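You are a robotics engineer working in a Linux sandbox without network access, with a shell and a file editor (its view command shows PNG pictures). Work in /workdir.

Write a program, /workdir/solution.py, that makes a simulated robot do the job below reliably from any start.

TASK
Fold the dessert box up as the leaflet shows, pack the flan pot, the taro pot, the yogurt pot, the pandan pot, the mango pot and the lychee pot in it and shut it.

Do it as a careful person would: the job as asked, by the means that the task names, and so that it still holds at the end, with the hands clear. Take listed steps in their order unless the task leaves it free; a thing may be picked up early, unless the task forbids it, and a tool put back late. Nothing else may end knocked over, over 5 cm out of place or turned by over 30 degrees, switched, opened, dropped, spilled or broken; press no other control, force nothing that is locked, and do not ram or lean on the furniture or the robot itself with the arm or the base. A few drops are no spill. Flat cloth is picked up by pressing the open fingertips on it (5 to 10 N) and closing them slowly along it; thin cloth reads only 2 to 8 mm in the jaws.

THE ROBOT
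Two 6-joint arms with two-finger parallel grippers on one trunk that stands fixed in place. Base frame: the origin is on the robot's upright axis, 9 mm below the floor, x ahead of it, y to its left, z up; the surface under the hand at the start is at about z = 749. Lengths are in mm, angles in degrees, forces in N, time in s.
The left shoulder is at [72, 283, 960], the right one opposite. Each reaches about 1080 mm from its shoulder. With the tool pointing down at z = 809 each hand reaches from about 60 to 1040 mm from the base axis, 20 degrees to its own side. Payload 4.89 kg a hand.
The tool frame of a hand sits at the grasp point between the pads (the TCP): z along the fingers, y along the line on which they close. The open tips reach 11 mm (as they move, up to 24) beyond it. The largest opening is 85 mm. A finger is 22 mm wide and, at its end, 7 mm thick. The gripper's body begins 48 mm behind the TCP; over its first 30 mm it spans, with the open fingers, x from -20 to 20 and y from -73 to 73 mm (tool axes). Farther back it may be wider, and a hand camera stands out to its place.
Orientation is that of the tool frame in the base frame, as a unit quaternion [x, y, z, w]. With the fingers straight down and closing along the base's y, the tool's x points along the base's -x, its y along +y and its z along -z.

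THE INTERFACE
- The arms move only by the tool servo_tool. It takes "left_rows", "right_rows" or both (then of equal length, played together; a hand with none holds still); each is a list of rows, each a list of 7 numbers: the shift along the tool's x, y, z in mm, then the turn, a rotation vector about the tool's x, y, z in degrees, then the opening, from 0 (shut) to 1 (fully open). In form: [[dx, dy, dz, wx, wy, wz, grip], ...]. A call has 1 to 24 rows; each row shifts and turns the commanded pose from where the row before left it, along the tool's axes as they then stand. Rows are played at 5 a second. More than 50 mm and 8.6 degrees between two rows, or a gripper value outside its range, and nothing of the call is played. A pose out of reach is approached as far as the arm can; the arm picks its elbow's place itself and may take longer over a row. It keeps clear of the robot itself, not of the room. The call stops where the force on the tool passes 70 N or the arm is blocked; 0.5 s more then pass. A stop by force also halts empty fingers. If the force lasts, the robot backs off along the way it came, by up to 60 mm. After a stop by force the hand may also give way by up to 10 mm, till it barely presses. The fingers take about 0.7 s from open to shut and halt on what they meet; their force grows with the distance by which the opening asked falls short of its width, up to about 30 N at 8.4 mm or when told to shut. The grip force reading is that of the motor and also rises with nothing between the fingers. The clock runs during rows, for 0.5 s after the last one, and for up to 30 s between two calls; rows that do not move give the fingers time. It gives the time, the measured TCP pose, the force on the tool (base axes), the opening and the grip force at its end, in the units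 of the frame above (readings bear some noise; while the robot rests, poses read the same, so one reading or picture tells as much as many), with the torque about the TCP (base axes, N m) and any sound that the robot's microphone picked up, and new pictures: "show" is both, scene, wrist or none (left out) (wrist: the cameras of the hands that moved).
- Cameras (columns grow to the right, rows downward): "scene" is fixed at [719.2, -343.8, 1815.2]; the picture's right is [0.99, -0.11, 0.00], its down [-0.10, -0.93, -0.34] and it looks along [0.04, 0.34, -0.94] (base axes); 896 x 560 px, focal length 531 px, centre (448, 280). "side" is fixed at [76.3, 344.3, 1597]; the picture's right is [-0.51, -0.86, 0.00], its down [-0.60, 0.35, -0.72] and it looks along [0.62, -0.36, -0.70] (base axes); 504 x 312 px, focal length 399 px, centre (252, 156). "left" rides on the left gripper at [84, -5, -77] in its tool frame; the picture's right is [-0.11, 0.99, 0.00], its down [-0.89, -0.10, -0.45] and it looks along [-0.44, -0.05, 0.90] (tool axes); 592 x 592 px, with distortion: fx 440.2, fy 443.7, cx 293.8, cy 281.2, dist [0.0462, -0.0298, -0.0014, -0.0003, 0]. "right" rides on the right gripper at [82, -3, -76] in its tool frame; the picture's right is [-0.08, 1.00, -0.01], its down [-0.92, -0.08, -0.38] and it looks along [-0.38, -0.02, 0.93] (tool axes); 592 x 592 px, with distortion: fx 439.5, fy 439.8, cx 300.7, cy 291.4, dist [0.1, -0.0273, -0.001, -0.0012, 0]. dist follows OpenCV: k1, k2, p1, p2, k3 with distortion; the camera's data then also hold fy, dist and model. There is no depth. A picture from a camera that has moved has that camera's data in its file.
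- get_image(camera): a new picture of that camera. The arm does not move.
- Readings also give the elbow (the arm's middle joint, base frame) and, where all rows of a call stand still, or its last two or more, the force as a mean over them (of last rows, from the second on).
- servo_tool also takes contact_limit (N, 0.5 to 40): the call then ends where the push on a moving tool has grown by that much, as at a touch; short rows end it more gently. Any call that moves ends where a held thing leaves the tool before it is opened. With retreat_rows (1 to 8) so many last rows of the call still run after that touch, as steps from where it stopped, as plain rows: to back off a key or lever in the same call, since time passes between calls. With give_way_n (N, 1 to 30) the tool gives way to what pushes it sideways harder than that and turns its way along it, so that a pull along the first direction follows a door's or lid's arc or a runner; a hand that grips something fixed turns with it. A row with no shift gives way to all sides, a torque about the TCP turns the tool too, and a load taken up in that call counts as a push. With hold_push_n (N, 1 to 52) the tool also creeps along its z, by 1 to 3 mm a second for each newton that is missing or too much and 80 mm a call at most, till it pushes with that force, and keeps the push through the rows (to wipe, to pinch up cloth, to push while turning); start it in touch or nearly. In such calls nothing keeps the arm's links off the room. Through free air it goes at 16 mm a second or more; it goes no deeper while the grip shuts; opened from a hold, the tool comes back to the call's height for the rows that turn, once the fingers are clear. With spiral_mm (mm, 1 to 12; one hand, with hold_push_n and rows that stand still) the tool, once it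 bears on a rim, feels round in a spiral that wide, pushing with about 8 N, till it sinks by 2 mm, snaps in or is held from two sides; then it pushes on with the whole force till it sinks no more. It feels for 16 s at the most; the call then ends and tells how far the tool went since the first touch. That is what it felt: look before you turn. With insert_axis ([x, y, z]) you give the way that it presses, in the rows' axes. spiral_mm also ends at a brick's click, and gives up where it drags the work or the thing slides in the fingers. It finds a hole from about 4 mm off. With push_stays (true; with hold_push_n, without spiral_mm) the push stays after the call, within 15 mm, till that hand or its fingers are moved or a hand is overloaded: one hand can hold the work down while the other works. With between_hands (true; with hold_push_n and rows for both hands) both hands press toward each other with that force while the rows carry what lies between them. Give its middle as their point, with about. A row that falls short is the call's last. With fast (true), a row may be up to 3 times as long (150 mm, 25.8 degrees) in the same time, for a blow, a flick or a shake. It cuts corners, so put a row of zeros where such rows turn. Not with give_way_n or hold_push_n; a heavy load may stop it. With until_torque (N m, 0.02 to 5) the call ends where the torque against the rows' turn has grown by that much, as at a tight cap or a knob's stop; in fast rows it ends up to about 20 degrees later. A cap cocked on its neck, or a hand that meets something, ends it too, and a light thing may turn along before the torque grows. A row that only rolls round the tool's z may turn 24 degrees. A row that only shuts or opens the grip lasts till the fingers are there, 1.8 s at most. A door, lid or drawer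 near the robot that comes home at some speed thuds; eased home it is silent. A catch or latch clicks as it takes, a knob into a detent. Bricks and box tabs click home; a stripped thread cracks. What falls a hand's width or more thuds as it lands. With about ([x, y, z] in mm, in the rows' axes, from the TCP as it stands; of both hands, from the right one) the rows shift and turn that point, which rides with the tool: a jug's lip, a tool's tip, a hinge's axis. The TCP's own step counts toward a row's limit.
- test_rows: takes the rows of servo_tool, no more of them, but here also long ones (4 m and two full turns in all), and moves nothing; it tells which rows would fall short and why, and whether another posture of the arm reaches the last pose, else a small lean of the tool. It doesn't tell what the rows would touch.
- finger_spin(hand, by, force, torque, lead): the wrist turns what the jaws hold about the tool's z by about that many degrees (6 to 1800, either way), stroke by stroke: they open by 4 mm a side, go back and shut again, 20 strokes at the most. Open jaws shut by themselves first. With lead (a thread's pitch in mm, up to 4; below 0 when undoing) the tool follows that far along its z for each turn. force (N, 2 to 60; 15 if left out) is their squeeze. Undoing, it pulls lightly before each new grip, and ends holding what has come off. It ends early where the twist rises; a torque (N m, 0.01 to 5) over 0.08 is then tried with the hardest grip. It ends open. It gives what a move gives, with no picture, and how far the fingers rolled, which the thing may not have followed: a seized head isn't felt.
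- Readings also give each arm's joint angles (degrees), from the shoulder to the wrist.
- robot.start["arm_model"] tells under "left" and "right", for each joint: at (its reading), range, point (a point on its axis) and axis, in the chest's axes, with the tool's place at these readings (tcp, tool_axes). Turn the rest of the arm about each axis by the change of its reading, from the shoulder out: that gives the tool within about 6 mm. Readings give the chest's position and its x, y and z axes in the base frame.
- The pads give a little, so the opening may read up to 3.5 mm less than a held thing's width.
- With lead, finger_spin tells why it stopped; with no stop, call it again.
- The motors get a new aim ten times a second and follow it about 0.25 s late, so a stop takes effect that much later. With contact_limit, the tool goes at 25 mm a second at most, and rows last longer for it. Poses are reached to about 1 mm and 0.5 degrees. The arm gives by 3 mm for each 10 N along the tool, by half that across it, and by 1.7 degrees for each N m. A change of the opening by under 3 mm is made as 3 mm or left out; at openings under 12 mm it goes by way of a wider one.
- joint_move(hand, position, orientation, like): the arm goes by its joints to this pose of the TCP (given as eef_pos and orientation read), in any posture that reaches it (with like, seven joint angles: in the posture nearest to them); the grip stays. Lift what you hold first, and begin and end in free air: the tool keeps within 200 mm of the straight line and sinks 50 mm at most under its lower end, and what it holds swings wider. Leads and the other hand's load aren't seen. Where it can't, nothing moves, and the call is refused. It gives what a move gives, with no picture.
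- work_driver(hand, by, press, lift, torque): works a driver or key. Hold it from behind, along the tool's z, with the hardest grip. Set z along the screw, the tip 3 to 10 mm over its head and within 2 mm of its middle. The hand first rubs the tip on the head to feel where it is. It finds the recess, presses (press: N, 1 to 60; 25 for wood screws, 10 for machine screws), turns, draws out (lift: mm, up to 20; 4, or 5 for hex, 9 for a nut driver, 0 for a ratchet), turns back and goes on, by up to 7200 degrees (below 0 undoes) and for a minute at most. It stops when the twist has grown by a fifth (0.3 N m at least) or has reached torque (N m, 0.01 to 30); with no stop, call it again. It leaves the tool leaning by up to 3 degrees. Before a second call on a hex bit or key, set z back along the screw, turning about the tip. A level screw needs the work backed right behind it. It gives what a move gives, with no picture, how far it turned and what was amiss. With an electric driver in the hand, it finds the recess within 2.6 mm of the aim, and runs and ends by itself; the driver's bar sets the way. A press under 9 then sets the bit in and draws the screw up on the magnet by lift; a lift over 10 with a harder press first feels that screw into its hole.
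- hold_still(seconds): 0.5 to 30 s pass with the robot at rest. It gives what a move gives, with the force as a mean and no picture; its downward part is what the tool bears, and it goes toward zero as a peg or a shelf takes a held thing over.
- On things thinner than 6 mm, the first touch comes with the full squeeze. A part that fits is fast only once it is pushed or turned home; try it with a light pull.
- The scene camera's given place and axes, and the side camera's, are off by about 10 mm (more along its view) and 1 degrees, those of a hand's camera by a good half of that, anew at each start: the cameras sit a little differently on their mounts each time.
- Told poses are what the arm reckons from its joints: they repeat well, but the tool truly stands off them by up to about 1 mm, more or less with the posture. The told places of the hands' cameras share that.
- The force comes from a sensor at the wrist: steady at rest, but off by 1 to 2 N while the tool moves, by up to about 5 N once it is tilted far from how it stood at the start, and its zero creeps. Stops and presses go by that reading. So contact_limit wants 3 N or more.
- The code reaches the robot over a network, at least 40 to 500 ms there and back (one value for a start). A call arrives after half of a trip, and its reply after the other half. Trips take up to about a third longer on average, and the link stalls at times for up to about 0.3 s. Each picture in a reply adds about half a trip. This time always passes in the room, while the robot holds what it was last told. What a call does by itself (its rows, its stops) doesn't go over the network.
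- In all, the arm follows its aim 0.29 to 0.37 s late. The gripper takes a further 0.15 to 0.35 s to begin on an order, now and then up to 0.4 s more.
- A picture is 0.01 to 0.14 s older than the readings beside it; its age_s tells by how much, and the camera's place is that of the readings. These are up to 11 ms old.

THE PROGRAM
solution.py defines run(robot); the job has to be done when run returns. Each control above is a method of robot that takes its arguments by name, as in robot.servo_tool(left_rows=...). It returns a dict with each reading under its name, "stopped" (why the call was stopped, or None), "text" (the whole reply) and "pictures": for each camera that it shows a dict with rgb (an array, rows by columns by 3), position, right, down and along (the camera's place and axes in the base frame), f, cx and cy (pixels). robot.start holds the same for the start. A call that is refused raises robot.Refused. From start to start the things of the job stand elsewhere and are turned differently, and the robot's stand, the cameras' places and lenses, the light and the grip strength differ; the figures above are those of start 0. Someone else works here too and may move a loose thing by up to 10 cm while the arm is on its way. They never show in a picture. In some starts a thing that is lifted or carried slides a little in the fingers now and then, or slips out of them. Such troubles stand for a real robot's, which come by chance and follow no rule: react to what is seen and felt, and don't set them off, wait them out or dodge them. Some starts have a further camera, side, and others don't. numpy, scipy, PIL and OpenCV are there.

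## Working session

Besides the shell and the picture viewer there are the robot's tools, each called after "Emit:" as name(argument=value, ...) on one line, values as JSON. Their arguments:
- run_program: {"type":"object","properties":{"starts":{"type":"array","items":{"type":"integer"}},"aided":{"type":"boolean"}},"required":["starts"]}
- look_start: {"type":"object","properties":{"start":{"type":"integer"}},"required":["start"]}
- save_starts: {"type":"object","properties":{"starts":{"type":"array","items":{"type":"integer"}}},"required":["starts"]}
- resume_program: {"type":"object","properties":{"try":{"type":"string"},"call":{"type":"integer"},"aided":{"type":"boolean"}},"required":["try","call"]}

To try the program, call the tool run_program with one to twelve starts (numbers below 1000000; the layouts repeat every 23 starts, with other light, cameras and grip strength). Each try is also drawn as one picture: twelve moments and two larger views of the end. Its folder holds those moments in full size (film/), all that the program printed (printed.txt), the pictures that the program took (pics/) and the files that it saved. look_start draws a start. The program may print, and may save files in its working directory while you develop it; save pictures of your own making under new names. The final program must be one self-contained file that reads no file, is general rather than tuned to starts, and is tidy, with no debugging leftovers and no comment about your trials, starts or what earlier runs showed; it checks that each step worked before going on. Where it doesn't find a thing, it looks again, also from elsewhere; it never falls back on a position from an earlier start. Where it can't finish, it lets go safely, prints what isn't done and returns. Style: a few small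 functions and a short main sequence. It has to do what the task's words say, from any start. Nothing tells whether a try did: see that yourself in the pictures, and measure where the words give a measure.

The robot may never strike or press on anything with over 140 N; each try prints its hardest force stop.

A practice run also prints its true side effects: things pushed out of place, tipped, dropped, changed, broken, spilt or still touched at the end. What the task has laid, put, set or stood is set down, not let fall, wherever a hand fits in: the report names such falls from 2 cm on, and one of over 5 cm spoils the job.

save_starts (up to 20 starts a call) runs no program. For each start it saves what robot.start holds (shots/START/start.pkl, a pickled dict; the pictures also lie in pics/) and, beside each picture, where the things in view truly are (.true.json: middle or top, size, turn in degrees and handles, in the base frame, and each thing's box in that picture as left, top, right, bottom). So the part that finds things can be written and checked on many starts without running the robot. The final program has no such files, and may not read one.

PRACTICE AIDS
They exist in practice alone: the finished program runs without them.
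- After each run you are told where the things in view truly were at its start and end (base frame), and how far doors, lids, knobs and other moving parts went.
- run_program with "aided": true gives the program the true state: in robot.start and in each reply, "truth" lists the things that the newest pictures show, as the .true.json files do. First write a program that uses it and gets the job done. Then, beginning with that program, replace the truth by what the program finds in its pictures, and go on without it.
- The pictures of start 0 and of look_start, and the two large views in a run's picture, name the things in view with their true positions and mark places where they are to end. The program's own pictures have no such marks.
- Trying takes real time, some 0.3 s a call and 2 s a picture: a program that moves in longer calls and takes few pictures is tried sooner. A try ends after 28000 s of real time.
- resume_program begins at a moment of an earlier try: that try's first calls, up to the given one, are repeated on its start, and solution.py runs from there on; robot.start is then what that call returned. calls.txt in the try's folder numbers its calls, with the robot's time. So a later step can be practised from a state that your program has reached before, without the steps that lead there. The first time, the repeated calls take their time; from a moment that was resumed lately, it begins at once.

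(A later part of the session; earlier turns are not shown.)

View /workdir/tmp/m0.png

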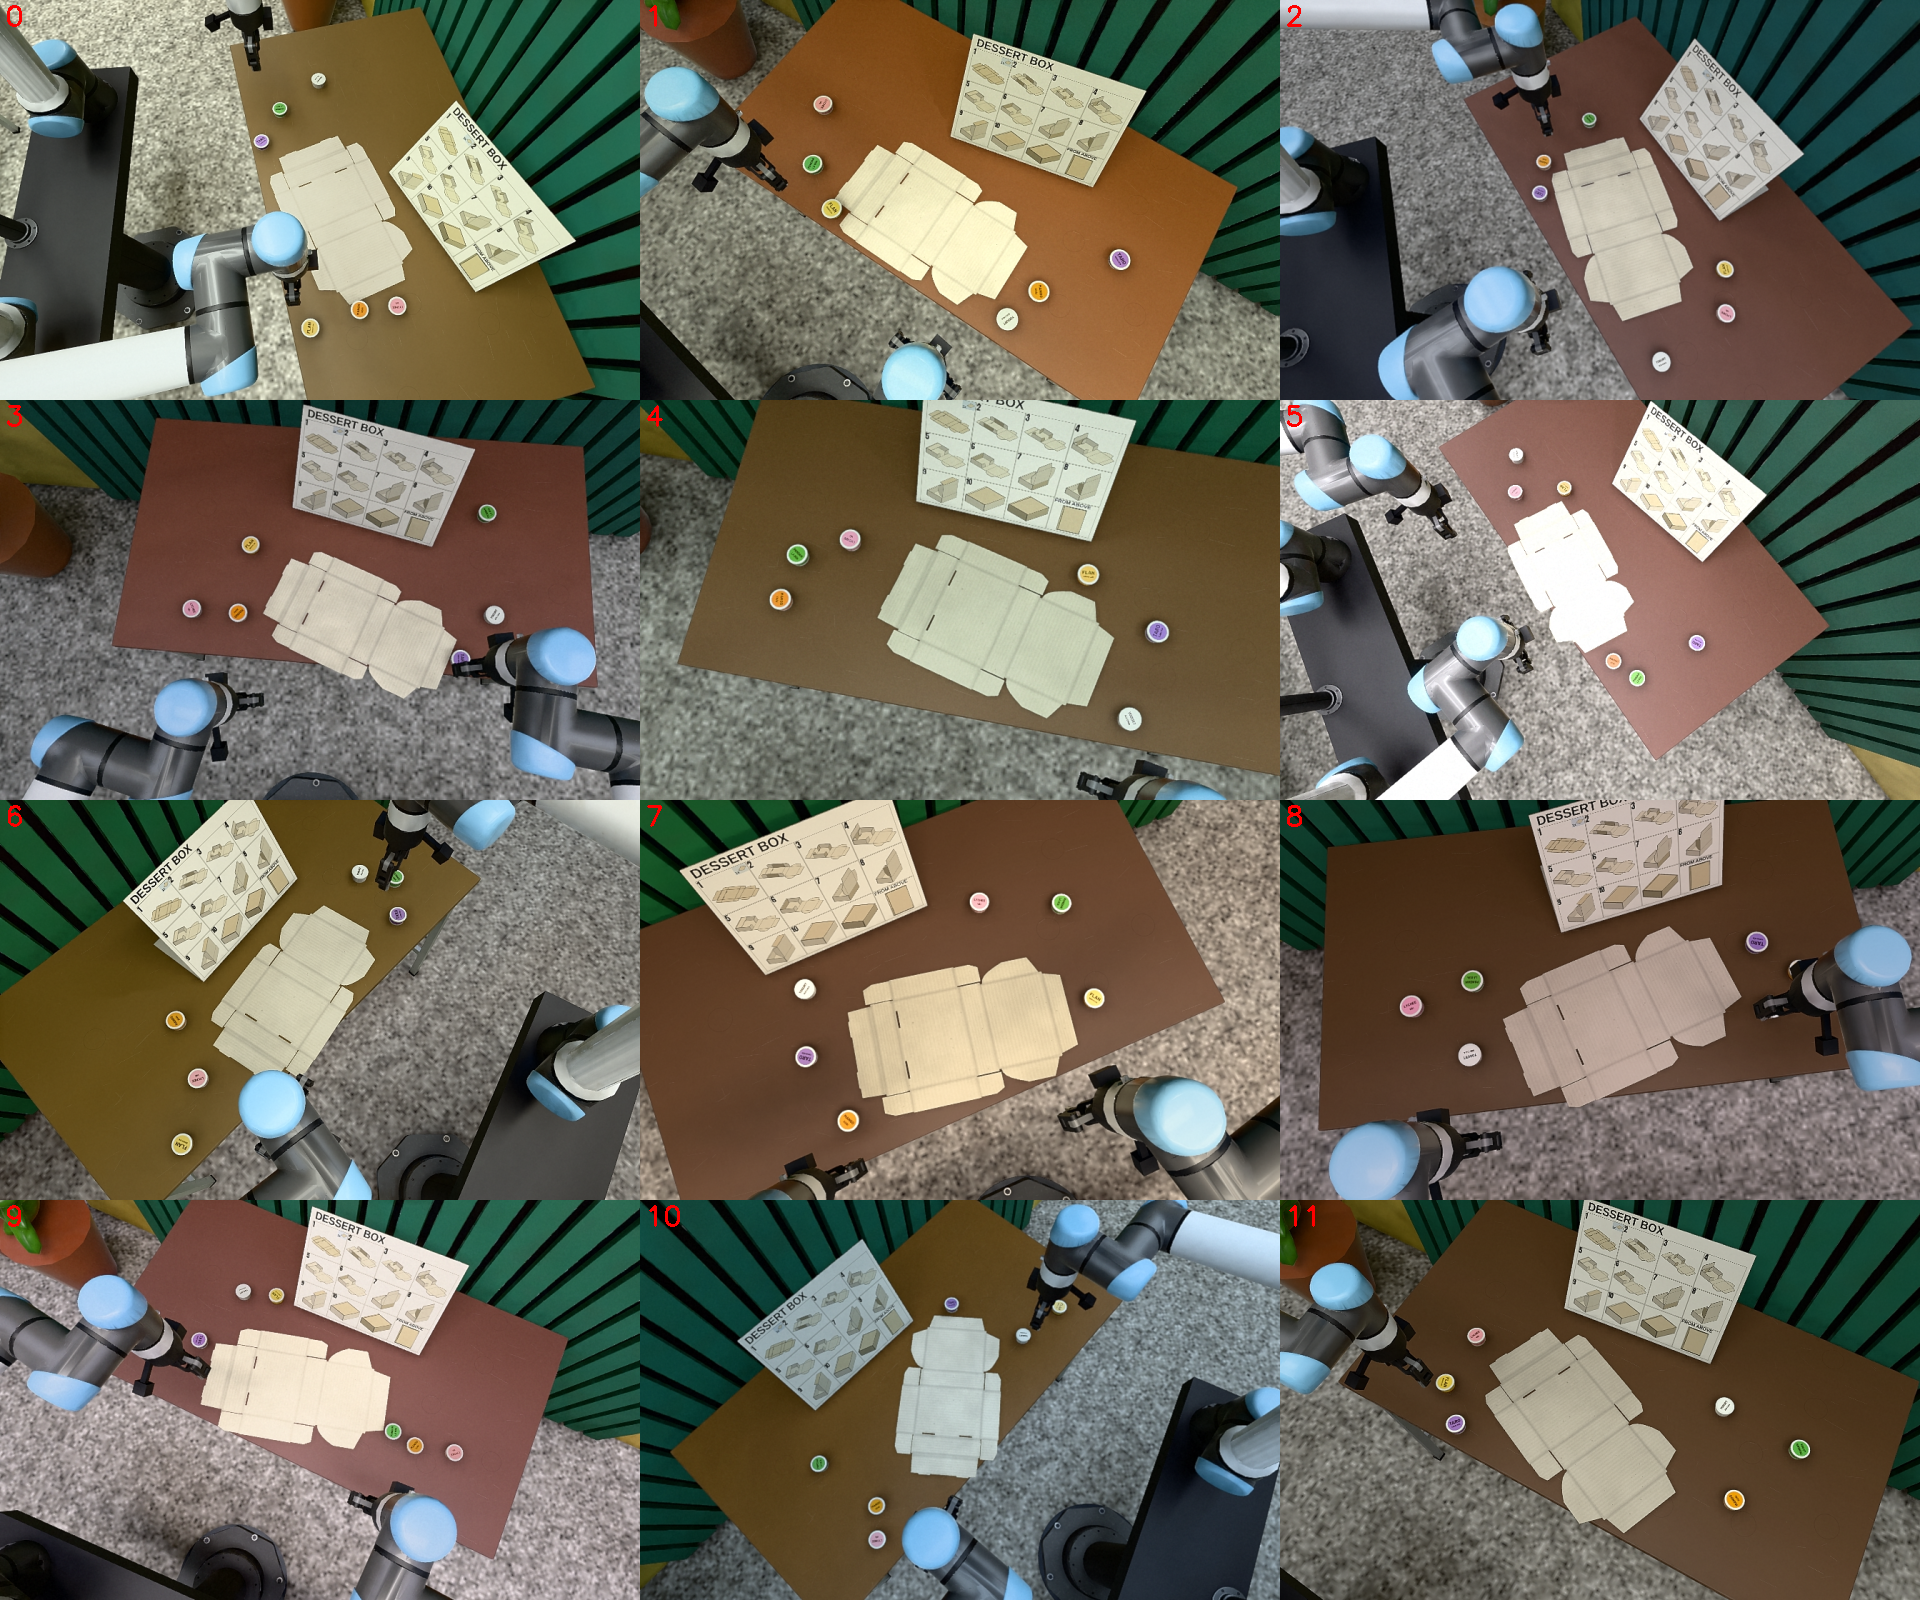

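View /workdir/tmp/m1.png

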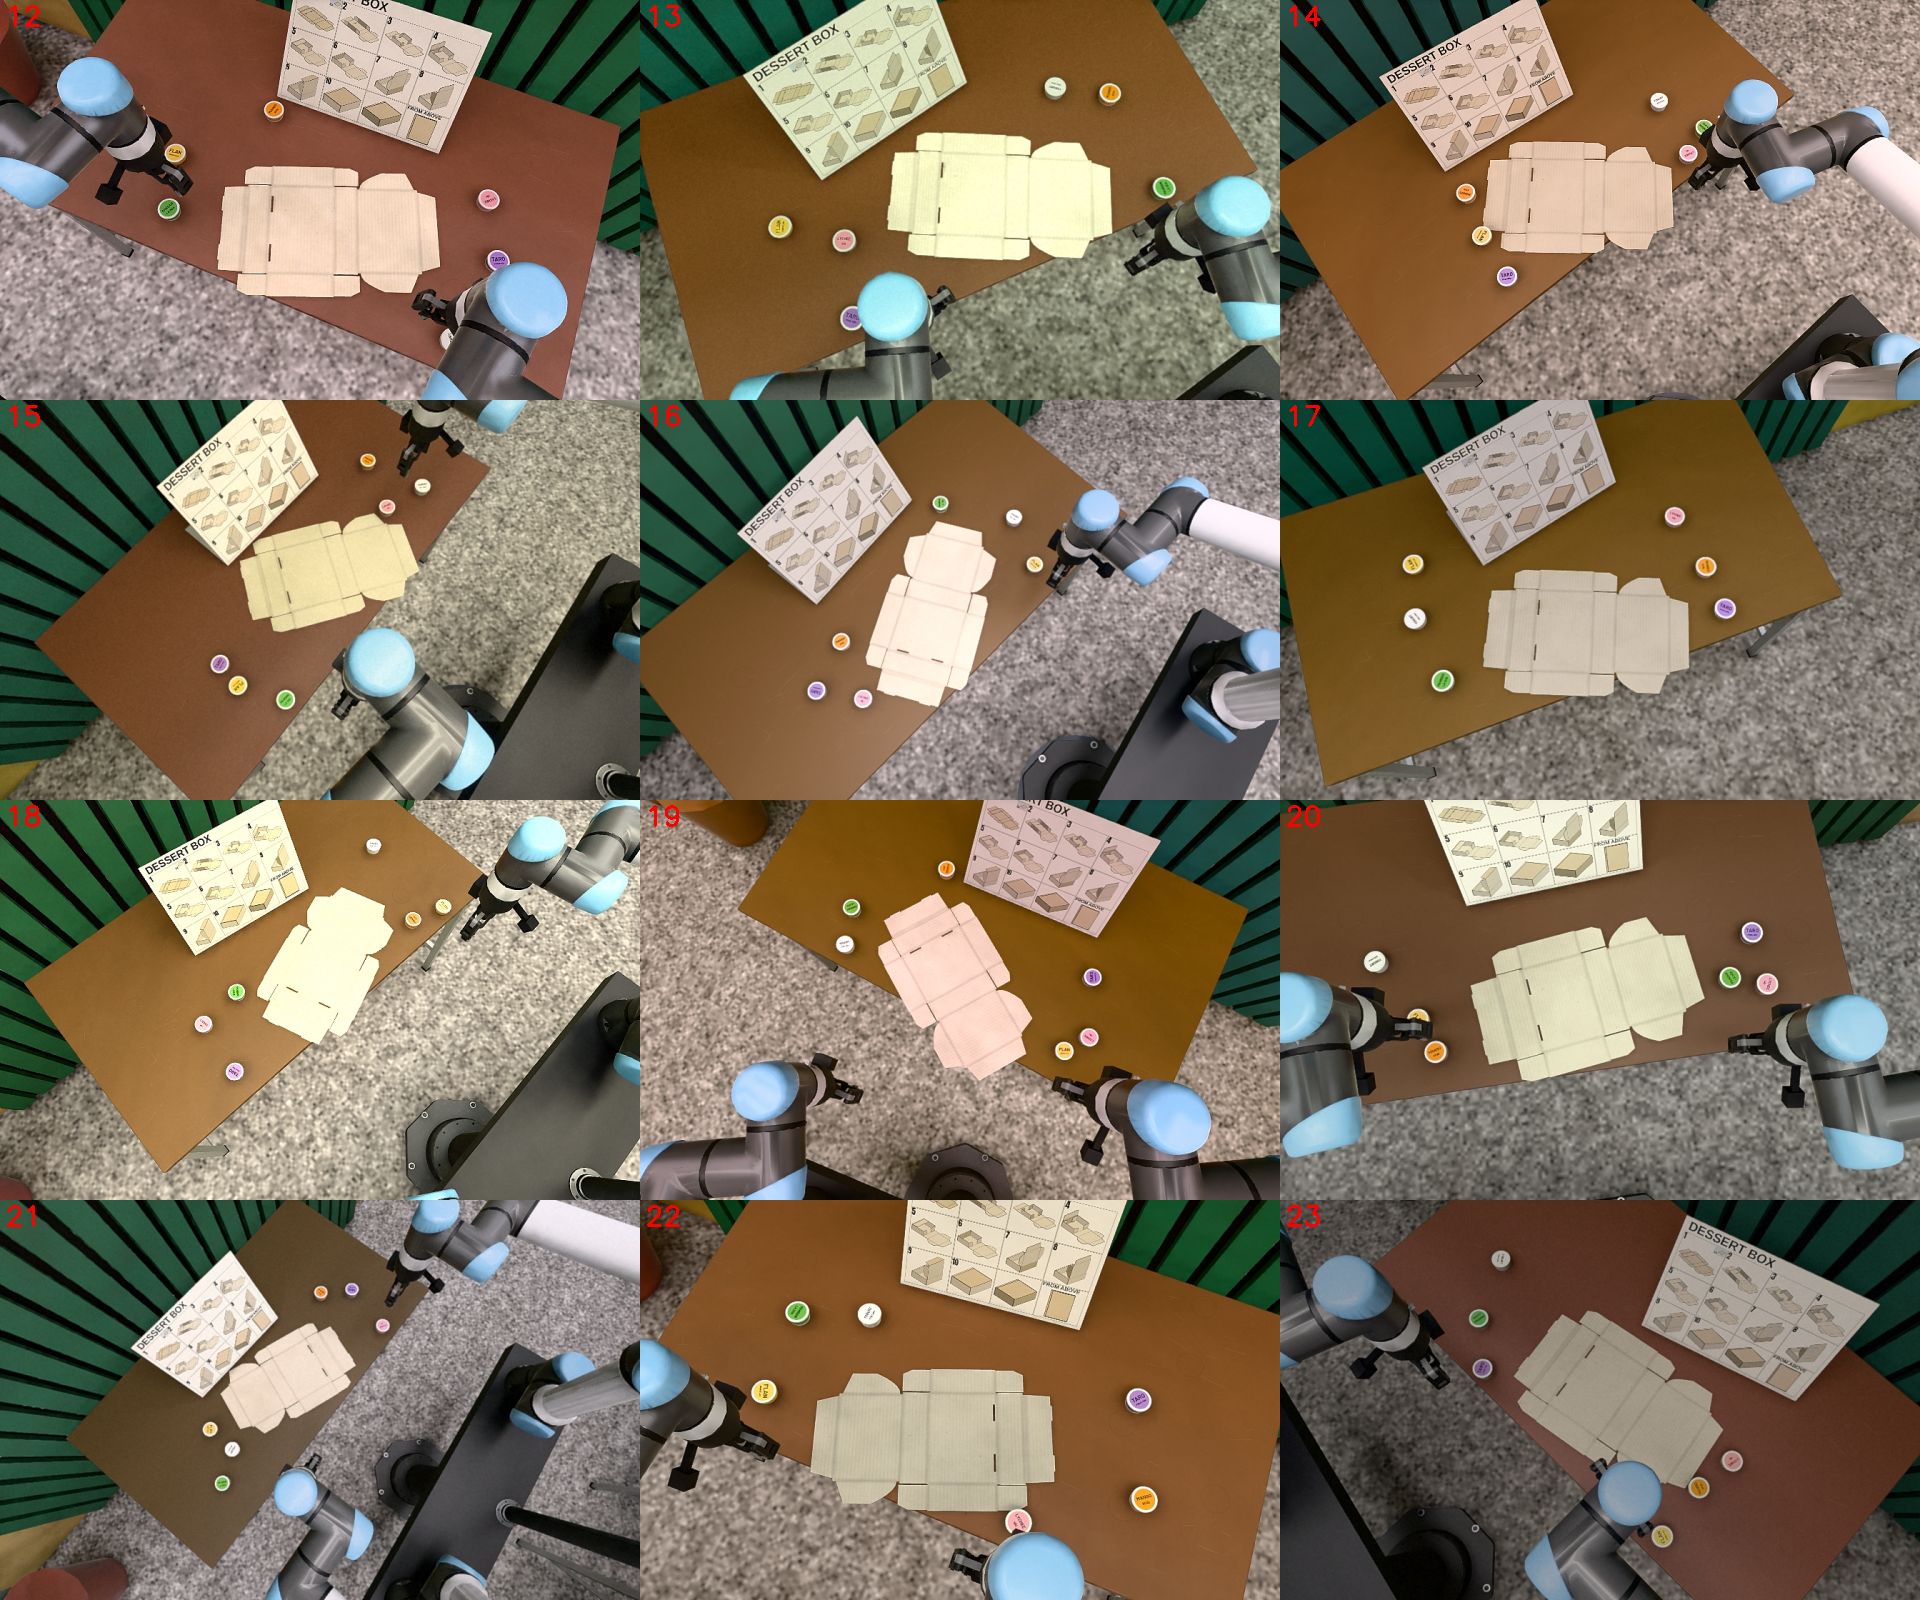

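View /workdir/tmp/leaf.png

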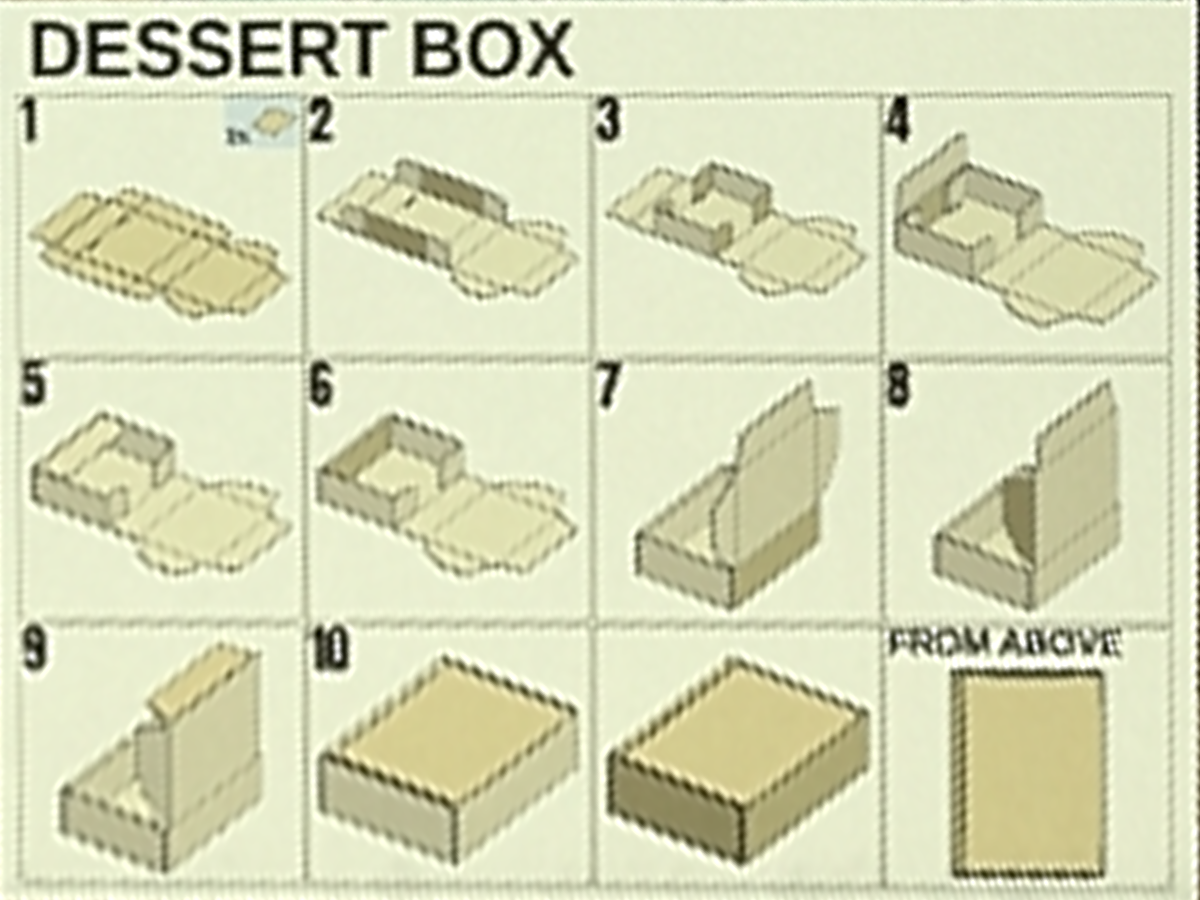

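```bash
cd /workdir; cat > /tmp/a.py <<'E'
import pickle, json, glob, numpy as np
np.set_printoptions(precision=1,suppress=True,linewidth=200)
for i in range(40):
    T={}
    for f in glob.glob(f'shots/{i}/pics/*.true.json'):
        for t in json.load(open(f))['things']: T[t['name']]=t
    b=T['dessert box']
    a=np.radians(b['yaw']); R=np.array([[np.cos(a),-np.sin(a),0],[np.sin(a),np.cos(a),0],[0,0,1]])
    loc=lambda p:(np.array(p)-b['centre'])@R
    print(i,b['centre'],b['size'],b['yaw'],b['foot_top_z'],T['flan pot']['size'], len(T), 'side' in pickle.load(open(f'shots/{i}/start.pkl','rb'))['pictures'])
    if i in (4,7,22):
        for n in sorted(T):
            t=T[n]
            if 'pivot' in t: print('    ',n[12:],'piv',loc(t['pivot']),'c',loc(t['centre']),'ax',np.array(t['axis'])@R,[loc(h) for h in t.get('handles',[])],t['now'],t['shut_open'])
E
python3 /tmp/a.py
```

```text
0 [788.0, 56.0, 751.0] [212.0, 148.0, 3.0] -161.0 [749.0, 752.0] [47.0, 47.0, 24.0] 16 True
1 [782.0, 123.0, 739.0] [204.0, 147.0, 3.0] -173.0 [738.0, 741.0] [53.0, 53.0, 23.0] 16 True
2 [802.0, 145.0, 735.0] [212.0, 160.0, 3.0] 179.0 [733.0, 736.0] [45.0, 45.0, 24.0] 16 True
3 [770.0, -167.0, 732.0] [188.0, 161.0, 3.0] 149.0 [731.0, 734.0] [50.0, 50.0, 25.0] 16 True
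4 [808.0, 219.0, 738.0] [206.0, 153.0, 3.0] 176.0 [737.0, 740.0] [47.0, 47.0, 25.0] 12 True
     lid piv [  1.1 127.4   0. ] c [  1.2 198.6   0. ] ax [ 1. -0.  0.] [] 0.0 [90.0, 0.0]
     lid flap piv [  2.1 270.8   0. ] c [  2.6 291.9   0. ] ax [ 1. -0.  0.] [array([  2.7, 305.9,   0. ])] 0.0 [90.0, 0.0]
     right back ear piv [129.3  72.2   0. ] c [129.3 100.3   0. ] ax [ 1. -0.  0.] [array([125.8, 122.1,   0. ])] 0.0 [90.0, 0.0]
     right lid wing piv [ 99.5 197.4   0. ] c [119.3 200.8   0. ] ax [-0. -1.  0.] [array([135.3, 215. ,   0. ])] 0.0 [90.0, 0.0]
5 [745.0, 86.0, 749.0] [197.0, 146.0, 3.0] -179.0 [747.0, 750.0] [50.0, 50.0, 25.0] 16 True
6 [746.0, -188.0, 745.0] [198.0, 159.0, 3.0] 177.0 [744.0, 747.0] [49.0, 49.0, 25.0] 16 True
7 [762.0, 18.0, 735.0] [212.0, 161.0, 3.0] 169.0 [734.0, 737.0] [46.0, 46.0, 23.0] 16 True
     front wall piv [ -0.6 -80.6   0. ] c [  -1.  -105.1    0. ] ax [-1.  0.  0.] [] -0.0 [90.0, 0.0]
     inner wall piv [  -0.7 -137.7    0. ] c [  -1.1 -162.2    0. ] ax [-1.  0.  0.] [array([  -1. , -178.5,    0. ])] -0.0 [90.0, 0.0]
     lid piv [  0.9 131.6   0. ] c [  1.5 207.1   0. ] ax [ 1. -0.  0.] [] 0.0 [90.0, 0.0]
     right back ear piv [131.8  76.6   0. ] c [131.4 105.    0. ] ax [ 1. -0.  0.] [array([128.2, 126.8,   0. ])] 0.0 [90.0, 0.0]
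     right front ear piv [131.2 -77.4   0. ] c [ 130.2 -109.2    0. ] ax [-1.  0.  0.] [array([ 126.8, -133.3,    0. ])] -0.0 [90.0, 0.0]
     right lid wing piv [102.5 206.4   0. ] c [121.4 209.    0. ] ax [-0. -1.  0.] [array([137.7, 224.4,   0. ])] 0.0 [90.0, 0.0]
     right side piv [105.9   0.2   0. ] c [131.4   0.1   0. ] ax [-0. -1.  0.] [] 0.0 [90.0, 0.0]
     wall top piv [  -1.1 -130.6    0. ] c [  -0.5 -133.6    0. ] ax [-1.  0.  0.] [] -0.0 [90.0, 0.0]
8 [794.0, 6.0, 737.0] [205.0, 155.0, 3.0] -166.0 [736.0, 739.0] [51.0, 51.0, 23.0] 16 True
9 [759.0, 36.0, 740.0] [206.0, 158.0, 3.0] -168.0 [738.0, 741.0] [47.0, 47.0, 22.0] 16 True
10 [769.0, -149.0, 738.0] [199.0, 158.0, 3.0] -158.0 [736.0, 739.0] [46.0, 46.0, 24.0] 16 True
11 [820.0, 108.0, 733.0] [197.0, 161.0, 3.0] 159.0 [732.0, 735.0] [46.0, 46.0, 23.0] 14 True
12 [760.0, 3.0, 743.0] [204.0, 150.0, 3.0] -151.0 [741.0, 744.0] [48.0, 48.0, 25.0] 16 True
13 [761.0, -253.0, 746.0] [197.0, 156.0, 3.0] 144.0 [745.0, 748.0] [50.0, 50.0, 24.0] 16 True
14 [824.0, -179.0, 732.0] [209.0, 148.0, 3.0] 140.0 [731.0, 734.0] [49.0, 49.0, 26.0] 15 True
15 [829.0, -3.0, 738.0] [203.0, 157.0, 3.0] 143.0 [736.0, 739.0] [49.0, 49.0, 23.0] 16 True
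16 [747.0, -94.0, 734.0] [180.0, 160.0, 3.0] -161.0 [732.0, 735.0] [46.0, 46.0, 25.0] 15 True
17 [790.0, 76.0, 747.0] [207.0, 143.0, 3.0] 161.0 [745.0, 748.0] [51.0, 51.0, 23.0] 8 True
18 [782.0, 43.0, 740.0] [195.0, 154.0, 3.0] -163.0 [739.0, 742.0] [48.0, 48.0, 23.0] 11 True
19 [782.0, 355.0, 743.0] [189.0, 159.0, 3.0] 141.0 [741.0, 744.0] [48.0, 48.0, 25.0] 16 True
20 [790.0, 172.0, 749.0] [195.0, 143.0, 3.0] -165.0 [747.0, 750.0] [47.0, 47.0, 25.0] 16 True
21 [777.0, -45.0, 748.0] [196.0, 149.0, 3.0] -26.0 [747.0, 750.0] [51.0, 51.0, 24.0] 16 True
22 [775.0, -52.0, 734.0] [194.0, 145.0, 3.0] 20.0 [733.0, 736.0] [51.0, 51.0, 24.0] 16 True
     back wall piv [-0.2 72.4  0. ] c [  0.2 100.    0. ] ax [ 1. -0.  0.] [] -0.0 [90.0, 0.0]
     left back ear piv [-125.    68.9    0. ] c [-123.9   98.3    0. ] ax [ 1. -0.  0.] [array([-113.8,  120.2,    0. ])] 0.0 [90.0, 0.0]
     left front ear piv [-124.3  -69.7    0. ] c [-124.5  -99.4    0. ] ax [-1.  0.  0.] [array([-113.4, -121.5,    0. ])] -0.0 [90.0, 0.0]
     left lid wing piv [-93.1 194.6   0. ] c [-113.2  197.6    0. ] ax [0. 1. 0.] [array([-130.9,  210.5,    0. ])] 0.0 [90.0, 0.0]
     left side piv [-97.1  -0.8   0. ] c [-124.7   -0.4    0. ] ax [0. 1. 0.] [] 0.0 [90.0, 0.0]
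     lid piv [  0.3 126.5   0. ] c [ -0.4 194.9   0. ] ax [ 1. -0.  0.] [] -0.0 [90.0, 0.0]
     lid flap piv [ -0.4 261.9   0. ] c [ -0.8 284.4   0. ] ax [ 1. -0.  0.] [array([ -0.3, 300.2,   0. ])] 0.0 [90.0, 0.0]
     right lid wing piv [ 93.3 194.9   0. ] c [113.6 198.1   0. ] ax [-0. -1.  0.] [array([131. , 210.9,   0. ])] 0.0 [90.0, 0.0]
23 [788.0, 55.0, 751.0] [212.0, 148.0, 3.0] -161.0 [749.0, 752.0] [47.0, 47.0, 24.0] 16 True
24 [782.0, 123.0, 739.0] [204.0, 147.0, 3.0] -173.0 [738.0, 741.0] [53.0, 53.0, 23.0] 16 True
25 [802.0, 145.0, 735.0] [212.0, 160.0, 3.0] 179.0 [733.0, 736.0] [45.0, 45.0, 24.0] 16 True
26 [770.0, -167.0, 732.0] [188.0, 161.0, 3.0] 149.0 [731.0, 734.0] [50.0, 50.0, 25.0] 16 True
27 [808.0, 219.0, 738.0] [206.0, 153.0, 3.0] 176.0 [737.0, 740.0] [47.0, 47.0, 25.0] 16 True
28 [745.0, 86.0, 749.0] [197.0, 146.0, 3.0] -179.0 [747.0, 750.0] [50.0, 50.0, 25.0] 16 True
29 [746.0, -188.0, 745.0] [198.0, 159.0, 3.0] 177.0 [744.0, 747.0] [49.0, 49.0, 25.0] 16 True
30 [762.0, 18.0, 735.0] [212.0, 161.0, 3.0] 169.0 [734.0, 737.0] [46.0, 46.0, 23.0] 16 True
31 [794.0, 6.0, 737.0] [205.0, 155.0, 3.0] -166.0 [736.0, 739.0] [51.0, 51.0, 23.0] 16 True
32 [759.0, 36.0, 740.0] [206.0, 158.0, 3.0] -168.0 [738.0, 741.0] [47.0, 47.0, 22.0] 16 True
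33 [769.0, -149.0, 738.0] [199.0, 158.0, 3.0] -158.0 [736.0, 739.0] [46.0, 46.0, 24.0] 16 True
34 [820.0, 108.0, 733.0] [197.0, 161.0, 3.0] 159.0 [732.0, 735.0] [46.0, 46.0, 23.0] 16 True
35 [760.0, 3.0, 743.0] [204.0, 150.0, 3.0] -151.0 [741.0, 744.0] [48.0, 48.0, 25.0] 16 True
36 [761.0, -253.0, 746.0] [197.0, 156.0, 3.0] 144.0 [745.0, 748.0] [50.0, 50.0, 24.0] 16 True
37 [824.0, -179.0, 732.0] [209.0, 148.0, 3.0] 140.0 [731.0, 734.0] [49.0, 49.0, 26.0] 16 True
38 [829.0, -3.0, 738.0] [203.0, 157.0, 3.0] 143.0 [736.0, 739.0] [49.0, 49.0, 23.0] 16 True
39 [747.0, -94.0, 734.0] [180.0, 160.0, 3.0] -161.0 [732.0, 735.0] [46.0, 46.0, 25.0] 16 True
```

```bash
cd /workdir; mkdir -p dev; cat > dev/lib0.py <<'E'
import numpy as np, cv2, pickle, time
from scipy.spatial.transform import Rotation as Rot
np.set_printoptions(precision=1, suppress=True, linewidth=200)
UP = np.array([0., 0., 1.])
def unit(v):
    v = np.asarray(v, float); return v / np.linalg.norm(v)
def rot(axis, deg):
    return Rot.from_rotvec(unit(axis) * np.radians(deg)).as_matrix()
def frame(z, y):
    z = unit(z); y = unit(np.asarray(y, float) - z * np.dot(y, z))
    return np.column_stack([np.cross(y, z), y, z])
class Rig:
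    def __init__(s, robot):
        s.robot = robot; s.last = robot.start
        s.grip = {h: min(1, robot.start[h + '_finger_gap'] / 85) for h in ('left', 'right')}
        s.T = {}
        s.note(robot.start)
    def note(s, r):
        s.last = r if 'left_eef_pos' in r else s.last
        tr = r.get('truth') or []
        if isinstance(tr, dict): tr = tr['things']
        for t in tr: s.T[t['name'].replace('dessert box ', '')] = t
        return r
    def pose(s, h):
        return np.array(s.last[h + '_eef_pos']), Rot.from_quat(s.last[h + '_orientation']).as_matrix()
    def force(s, h): return np.array(s.last[h + '_contact_force'])
    def move(s, step=40, **kw):
        """left=/right= lists of (p, R, grip) waypoints of equal length"""
        ways = {h: kw.pop(h) for h in ('left', 'right') if h in kw}
        cur = {h: (*s.pose(h), s.grip[h]) for h in ways}
        rows = {h: [] for h in ways}
        for k in range(len(next(iter(ways.values())))):
            n = 1; tg = {}
            for h in ways:
                w = list(ways[h][k]) + [None] * 3
                p = cur[h][0] if w[0] is None else np.asarray(w[0], float)
                R = cur[h][1] if w[1] is None else w[1]
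                g = cur[h][2] if w[2] is None else w[2]
                rv = Rot.from_matrix(cur[h][1].T @ R).as_rotvec(degrees=True)
                tg[h] = p, R, g, rv
                n = max(n, int(np.ceil(np.linalg.norm(p - cur[h][0]) / step)), int(np.ceil(np.linalg.norm(rv) / 8)))
            for h in ways:
                p, R, g, rv = tg[h]; Rc = cur[h][1]
                for i in range(n):
                    rows[h].append([*map(float, Rc.T @ (p - cur[h][0]) / n), *map(float, rv / n), float(g)])
                    Rc = Rc @ Rot.from_rotvec(rv / n, degrees=True).as_matrix()
                cur[h] = p, R, g
        kw.setdefault('show', 'none')
        N = len(next(iter(rows.values())))
        for i in range(0, N, 24):
            r = s.note(s.robot.servo_tool(**{h + '_rows': rows[h][i:i + 24] for h in rows}, **kw))
            for h in rows: s.grip[h] = rows[h][min(i + 24, N) - 1][6]
            if r['stopped']:
                print('STOP', r['stopped']); break
        return r
    def pic(s, cam): return s.note(s.robot.get_image(camera=cam))['pictures'][cam]
    def angles(s):
        return ' '.join(f"{''.join(w[0] for w in n.split())}={t['now']:.0f}" for n, t in sorted(s.T.items()) if 'now' in t) + f" box {s.T['dessert box']['centre']} {s.T['dessert box']['yaw']} {s.T['dessert box']['tilt']}"
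E
cat > dev/e1.py <<'E'
def run(robot):
    import os
    print(os.getcwd(), [a for a in dir(robot) if not a.startswith('_')])
    g = Rig(robot)
    b = g.T['dessert box']; c = np.array(b['centre']); print(b)
    D = frame([0,0,-1],[0,1,0])
    # camera straight down over the front half and the lid half
    Rc = rot([0,1,0], 22) @ D
    r = g.move(left=[([760,170,1010], rot([0,1,0], 10) @ D, 1)], right=[([560,-400,1000], D, 0)])
    print(r['text'])
    print(g.robot.get_image(camera='left').keys())
    g.pic('scene')
    r = g.move(left=[([620,330,1000], D, 0)], right=[([800,-160,1010], rot([0,1,0], 5) @ D, 1)])
    print(r['text']); g.pic('right')
    for n,t in g.T.items(): print(t)
    # the other gripper, seen from the side
    r = g.move(left=[([600,120,900], rot(UP,90)@D, 0)], right=[([600,-130,960], frame([0,1,-0.1],[1,0,0]), 1)])
    print(r['text']); g.pic('right'); g.pic('scene')
    r = g.move(left=[(None,None,0.5)]*4); g.pic('right')
    r = g.move(left=[(None,None,1)]*4); g.pic('right')
    r = g.move(left=[(None,D,0)]); g.pic('right'); print(r['text'])
    # table touch
    r = g.move(left=[([720,330,790],D,0)], right=[([560,-300,1000], D, 0)])
    r = g.move(left=[([720,330,760],D,0)], step=2, contact_limit=4); print(r['text'])
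    r = robot.hold_still(seconds=1); print(r['text'])
    r = robot.servo_tool(left_rows=[[0,0,1,0,0,0,0]]*3); print(r['text'])
    r = robot.hold_still(seconds=1); print(r['text'])
    r = robot.servo_tool(left_rows=[[0,0,0,0,0,0,0]]*3); print(r['text'])
    r = robot.servo_tool(right_rows=[[0,0,1,0,0,0,0]]*3); print(r['text'])
    r = robot.servo_tool(left_rows=[[0,0,1,0,0,0,0]]*1); print(r['text'])
    r = robot.servo_tool(left_rows=[[0,0,-10,0,0,0,0]]*3); print(r['text'])
E
cat dev/lib0.py dev/e1.py > solution.py
```

```text
(no output)
```

Emit:
run_program(starts=[0], aided=true)

```text
start 0: the program ran to its end; ended at 39 s after 23 calls; force stops 0; side effects: none; picture: runs/003_start0/film.png
truly, at the start (base frame, mm): dessert box middle [788.0, 56.0, 751.0], turned -161.0 degrees; flan pot middle [696.0, -315.0, 761.0], turned 79.0 degrees; dessert box inside top [789.0, 54.0, 752.0], turned -161.0 degrees; taro pot middle [584.0, 251.0, 761.0], turned 36.0 degrees; yogurt pot middle [782.0, 470.0, 761.0], turned -134.0 degrees; pandan pot middle [647.0, 366.0, 761.0], turned -178.0 degrees; mango pot middle [830.0, -280.0, 761.0], turned 77.0 degrees; lychee pot middle [931.0, -278.0, 761.0], turned 177.0 degrees; dessert box right lid wing middle [737.0, -171.0, 751.0], turned to 0.0 degrees (shut 90.0, open 0.0); dessert box right back ear middle [695.0, -81.0, 751.0], turned to 0.0 degrees (shut 90.0, open 0.0); dessert box lid middle [850.0, -129.0, 751.0], turned to -0.0 degrees (shut 90.0, open 0.0); dessert box lid flap middle [879.0, -215.0, 751.0], turned to 0.0 degrees (shut 90.0, open 0.0); dessert box right side middle [663.0, 13.0, 751.0], turned to 0.0 degrees (shut 90.0, open 0.0); dessert box back wall middle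 [820.0, -39.0, 751.0], turned to -0.0 degrees (shut 90.0, open 0.0); dessert box inner wall middle [738.0, 206.0, 751.0], turned to -0.0 degrees (shut 90.0, open 0.0); dessert box wall top middle [747.0, 178.0, 751.0], turned to -0.0 degrees (shut 90.0, open 0.0)
truly, at the end (base frame, mm): dessert box middle [788.0, 56.0, 751.0], turned -161.0 degrees; flan pot middle [696.0, -315.0, 761.0], turned 79.0 degrees; dessert box inside top [789.0, 54.0, 752.0], turned -161.0 degrees; taro pot middle [584.0, 251.0, 761.0], turned 36.0 degrees; yogurt pot middle [782.0, 470.0, 761.0], turned -134.0 degrees; pandan pot middle [647.0, 366.0, 761.0], turned -178.0 degrees; mango pot middle [830.0, -280.0, 761.0], turned 77.0 degrees; lychee pot middle [931.0, -278.0, 761.0], turned 177.0 degrees; dessert box inner wall middle [738.0, 206.0, 751.0], turned to -0.0 degrees (shut 90.0, open 0.0); dessert box wall top middle [747.0, 178.0, 751.0], turned to -0.0 degrees (shut 90.0, open 0.0); dessert box front wall middle [756.0, 151.0, 751.0], turned to -0.0 degrees (shut 90.0, open 0.0); dessert box left front ear middle [881.0, 195.0, 751.0], turned to -0.0 degrees (shut 90.0, open 0.0); dessert box right front ear middle [630.0, 111.0, 751.0], turned to -0.0 degrees (shut 90.0, open 0.0); dessert box left side middle [914.0, 98.0, 751.0], turned to 0.0 degrees (shut 90.0, open 0.0); dessert box right side middle [663.0, 13.0, 751.0], turned to 0.0 degrees (shut 90.0, open 0.0); dessert box right lid wing middle [737.0, -171.0, 751.0], turned to 0.0 degrees (shut 90.0, open 0.0)
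truly, parts that move: dessert box right lid wing turns from 90 (shut) to 0 (open) degrees: 0 at the start, 0 to 0 on the way, 0 at the end; dessert box right back ear turns from 90 (shut) to 0 (open) degrees: 0 at the start, 0 to 0 on the way, 0 at the end; dessert box lid turns from 90 (shut) to 0 (open) degrees: -0 at the start, -0 to -0 on the way, -0 at the end; dessert box lid flap turns from 90 (shut) to 0 (open) degrees: 0 at the start, 0 to 0 on the way, 0 at the end; dessert box right side turns from 90 (shut) to 0 (open) degrees: 0 at the start, 0 to 0 on the way, 0 at the end; dessert box back wall turns from 90 (shut) to 0 (open) degrees: -0 at the start, -0 to -0 on the way, -0 at the end; dessert box inner wall turns from 90 (shut) to 0 (open) degrees: -0 at the start, -0 to -0 on the way, -0 at the end; dessert box wall top turns from 90 (shut) to 0 (open) degrees: -0 at the start, -0 to -0 on the way, -0 at the end
2, 1383.8]
left joints allow a turn about the tool's z of: [170.0, -170.0]
chest position: [-0.1, 0.0, 959.9]
chest axes: [[1.0, 0.0, 0.0002], [0.0, 1.0, 0.0001], [-0.0002, -0.0001, 1.0]]
t: 36.3
left_eef_pos: [719.9, 330.7, 773.3]
left_orientation: [0.0, 1.0, 0.002, 0.0]
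left_contact_force: [-1.9, 0.2, 7.1]
left_torque: [-0.02, 0.04, 0.0]
left_finger_gap: 0.0
left_finger_force: 23.8
left_joint angles: [-3.8, 39.6, 0.0, 94.5, 134.1, 90.2, -3.9]
left_elbow: [330.8, 431.0, 1288.0]
right_eef_pos: [559.4, -300.7, 997.3]
right_orientation: [0.0, 1.0, 0.002, -0.001]
right_contact_force: [0.1, 0.7, 0.4]
right_torque: [-0.09, 0.01, 0.02]
right_finger_gap: 0.0
right_finger_force: 23.8
right_joint angles: [-1.8, 4.3, 0.0, 107.3, 111.5, 89.8, -1.8]
right_elbow: [91.9, -414.0, 1384.1]
right joints allow a turn about the tool's z of: [170.0, -170.0]
chest position: [-0.1, 0.0, 959.9]
chest axes: [[1.0, 0.0, 0.0002], [0.0, 1.0, 0.0001], [-0.0002, -0.0001, 1.0]]
t: 37.3
left_eef_pos: [719.9, 330.7, 773.3]
left_orientation: [0.0, 1.0, 0.002, 0.0]
left_contact_force: [-2.9, 0.0, 9.1]
left_torque: [0.01, 0.03, -0.01]
left_finger_gap: 0.0
left_finger_force: 24.1
left_joint angles: [-3.8, 39.6, 0.0, 94.5, 134.1, 90.2, -3.9]
left_elbow: [330.8, 431.0, 1288.0]
right_eef_pos: [559.3, -300.7, 997.4]
right_orientation: [-0.001, 1.0, 0.002, -0.001]
right_contact_force: [0.4, 0.6, 0.5]
right_torque: [-0.09, 0.05, 0.01]
right_finger_gap: 0.0
right_finger_force: 24.2
right_joint angles: [-1.8, 4.3, 0.0, 107.3, 111.5, 89.8, -1.8]
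right_elbow: [91.9, -414.0, 1384.1]
left joints allow a turn about the tool's z of: [170.0, -170.0]
chest position: [-0.1, 0.0, 959.9]
chest axes: [[1.0, 0.0, 0.0003], [0.0, 1.0, 0.0001], [-0.0003, -0.0001, 1.0]]
t: 38.8
left_eef_pos: [719.6, 330.4, 799.3]
left_orientation: [0.0, 1.0, 0.002, 0.0]
left_contact_force: [0.0, -0.2, -0.1]
left_torque: [0.03, 0.01, 0.0]
left_finger_gap: 0.0
left_finger_force: 24.4
left_joint angles: [-3.8, 37.2, 0.0, 93.9, 131.1, 90.2, -3.8]
left_elbow: [317.1, 429.8, 1299.0]
right_eef_pos: [559.6, -300.6, 997.3]
right_orientation: [-0.001, 1.0, 0.002, -0.001]
right_contact_force: [0.5, 0.9, 0.6]
right_torque: [-0.13, 0.08, 0.01]
right_finger_gap: 0.0
right_finger_force: 23.6
right_joint angles: [-1.8, 4.3, 0.0, 107.3, 111.5, 89.8, -1.8]
right_elbow: [91.9, -414.0, 1384.1]
left joints allow a turn about the tool's z of: [170.0, -170.0]
chest position: [0.1, 0.1, 959.9]
chest axes: [[1.0, 0.0, 0.0], [0.0, 1.0, 0.0], [0.0, 0.0, 1.0]]
```

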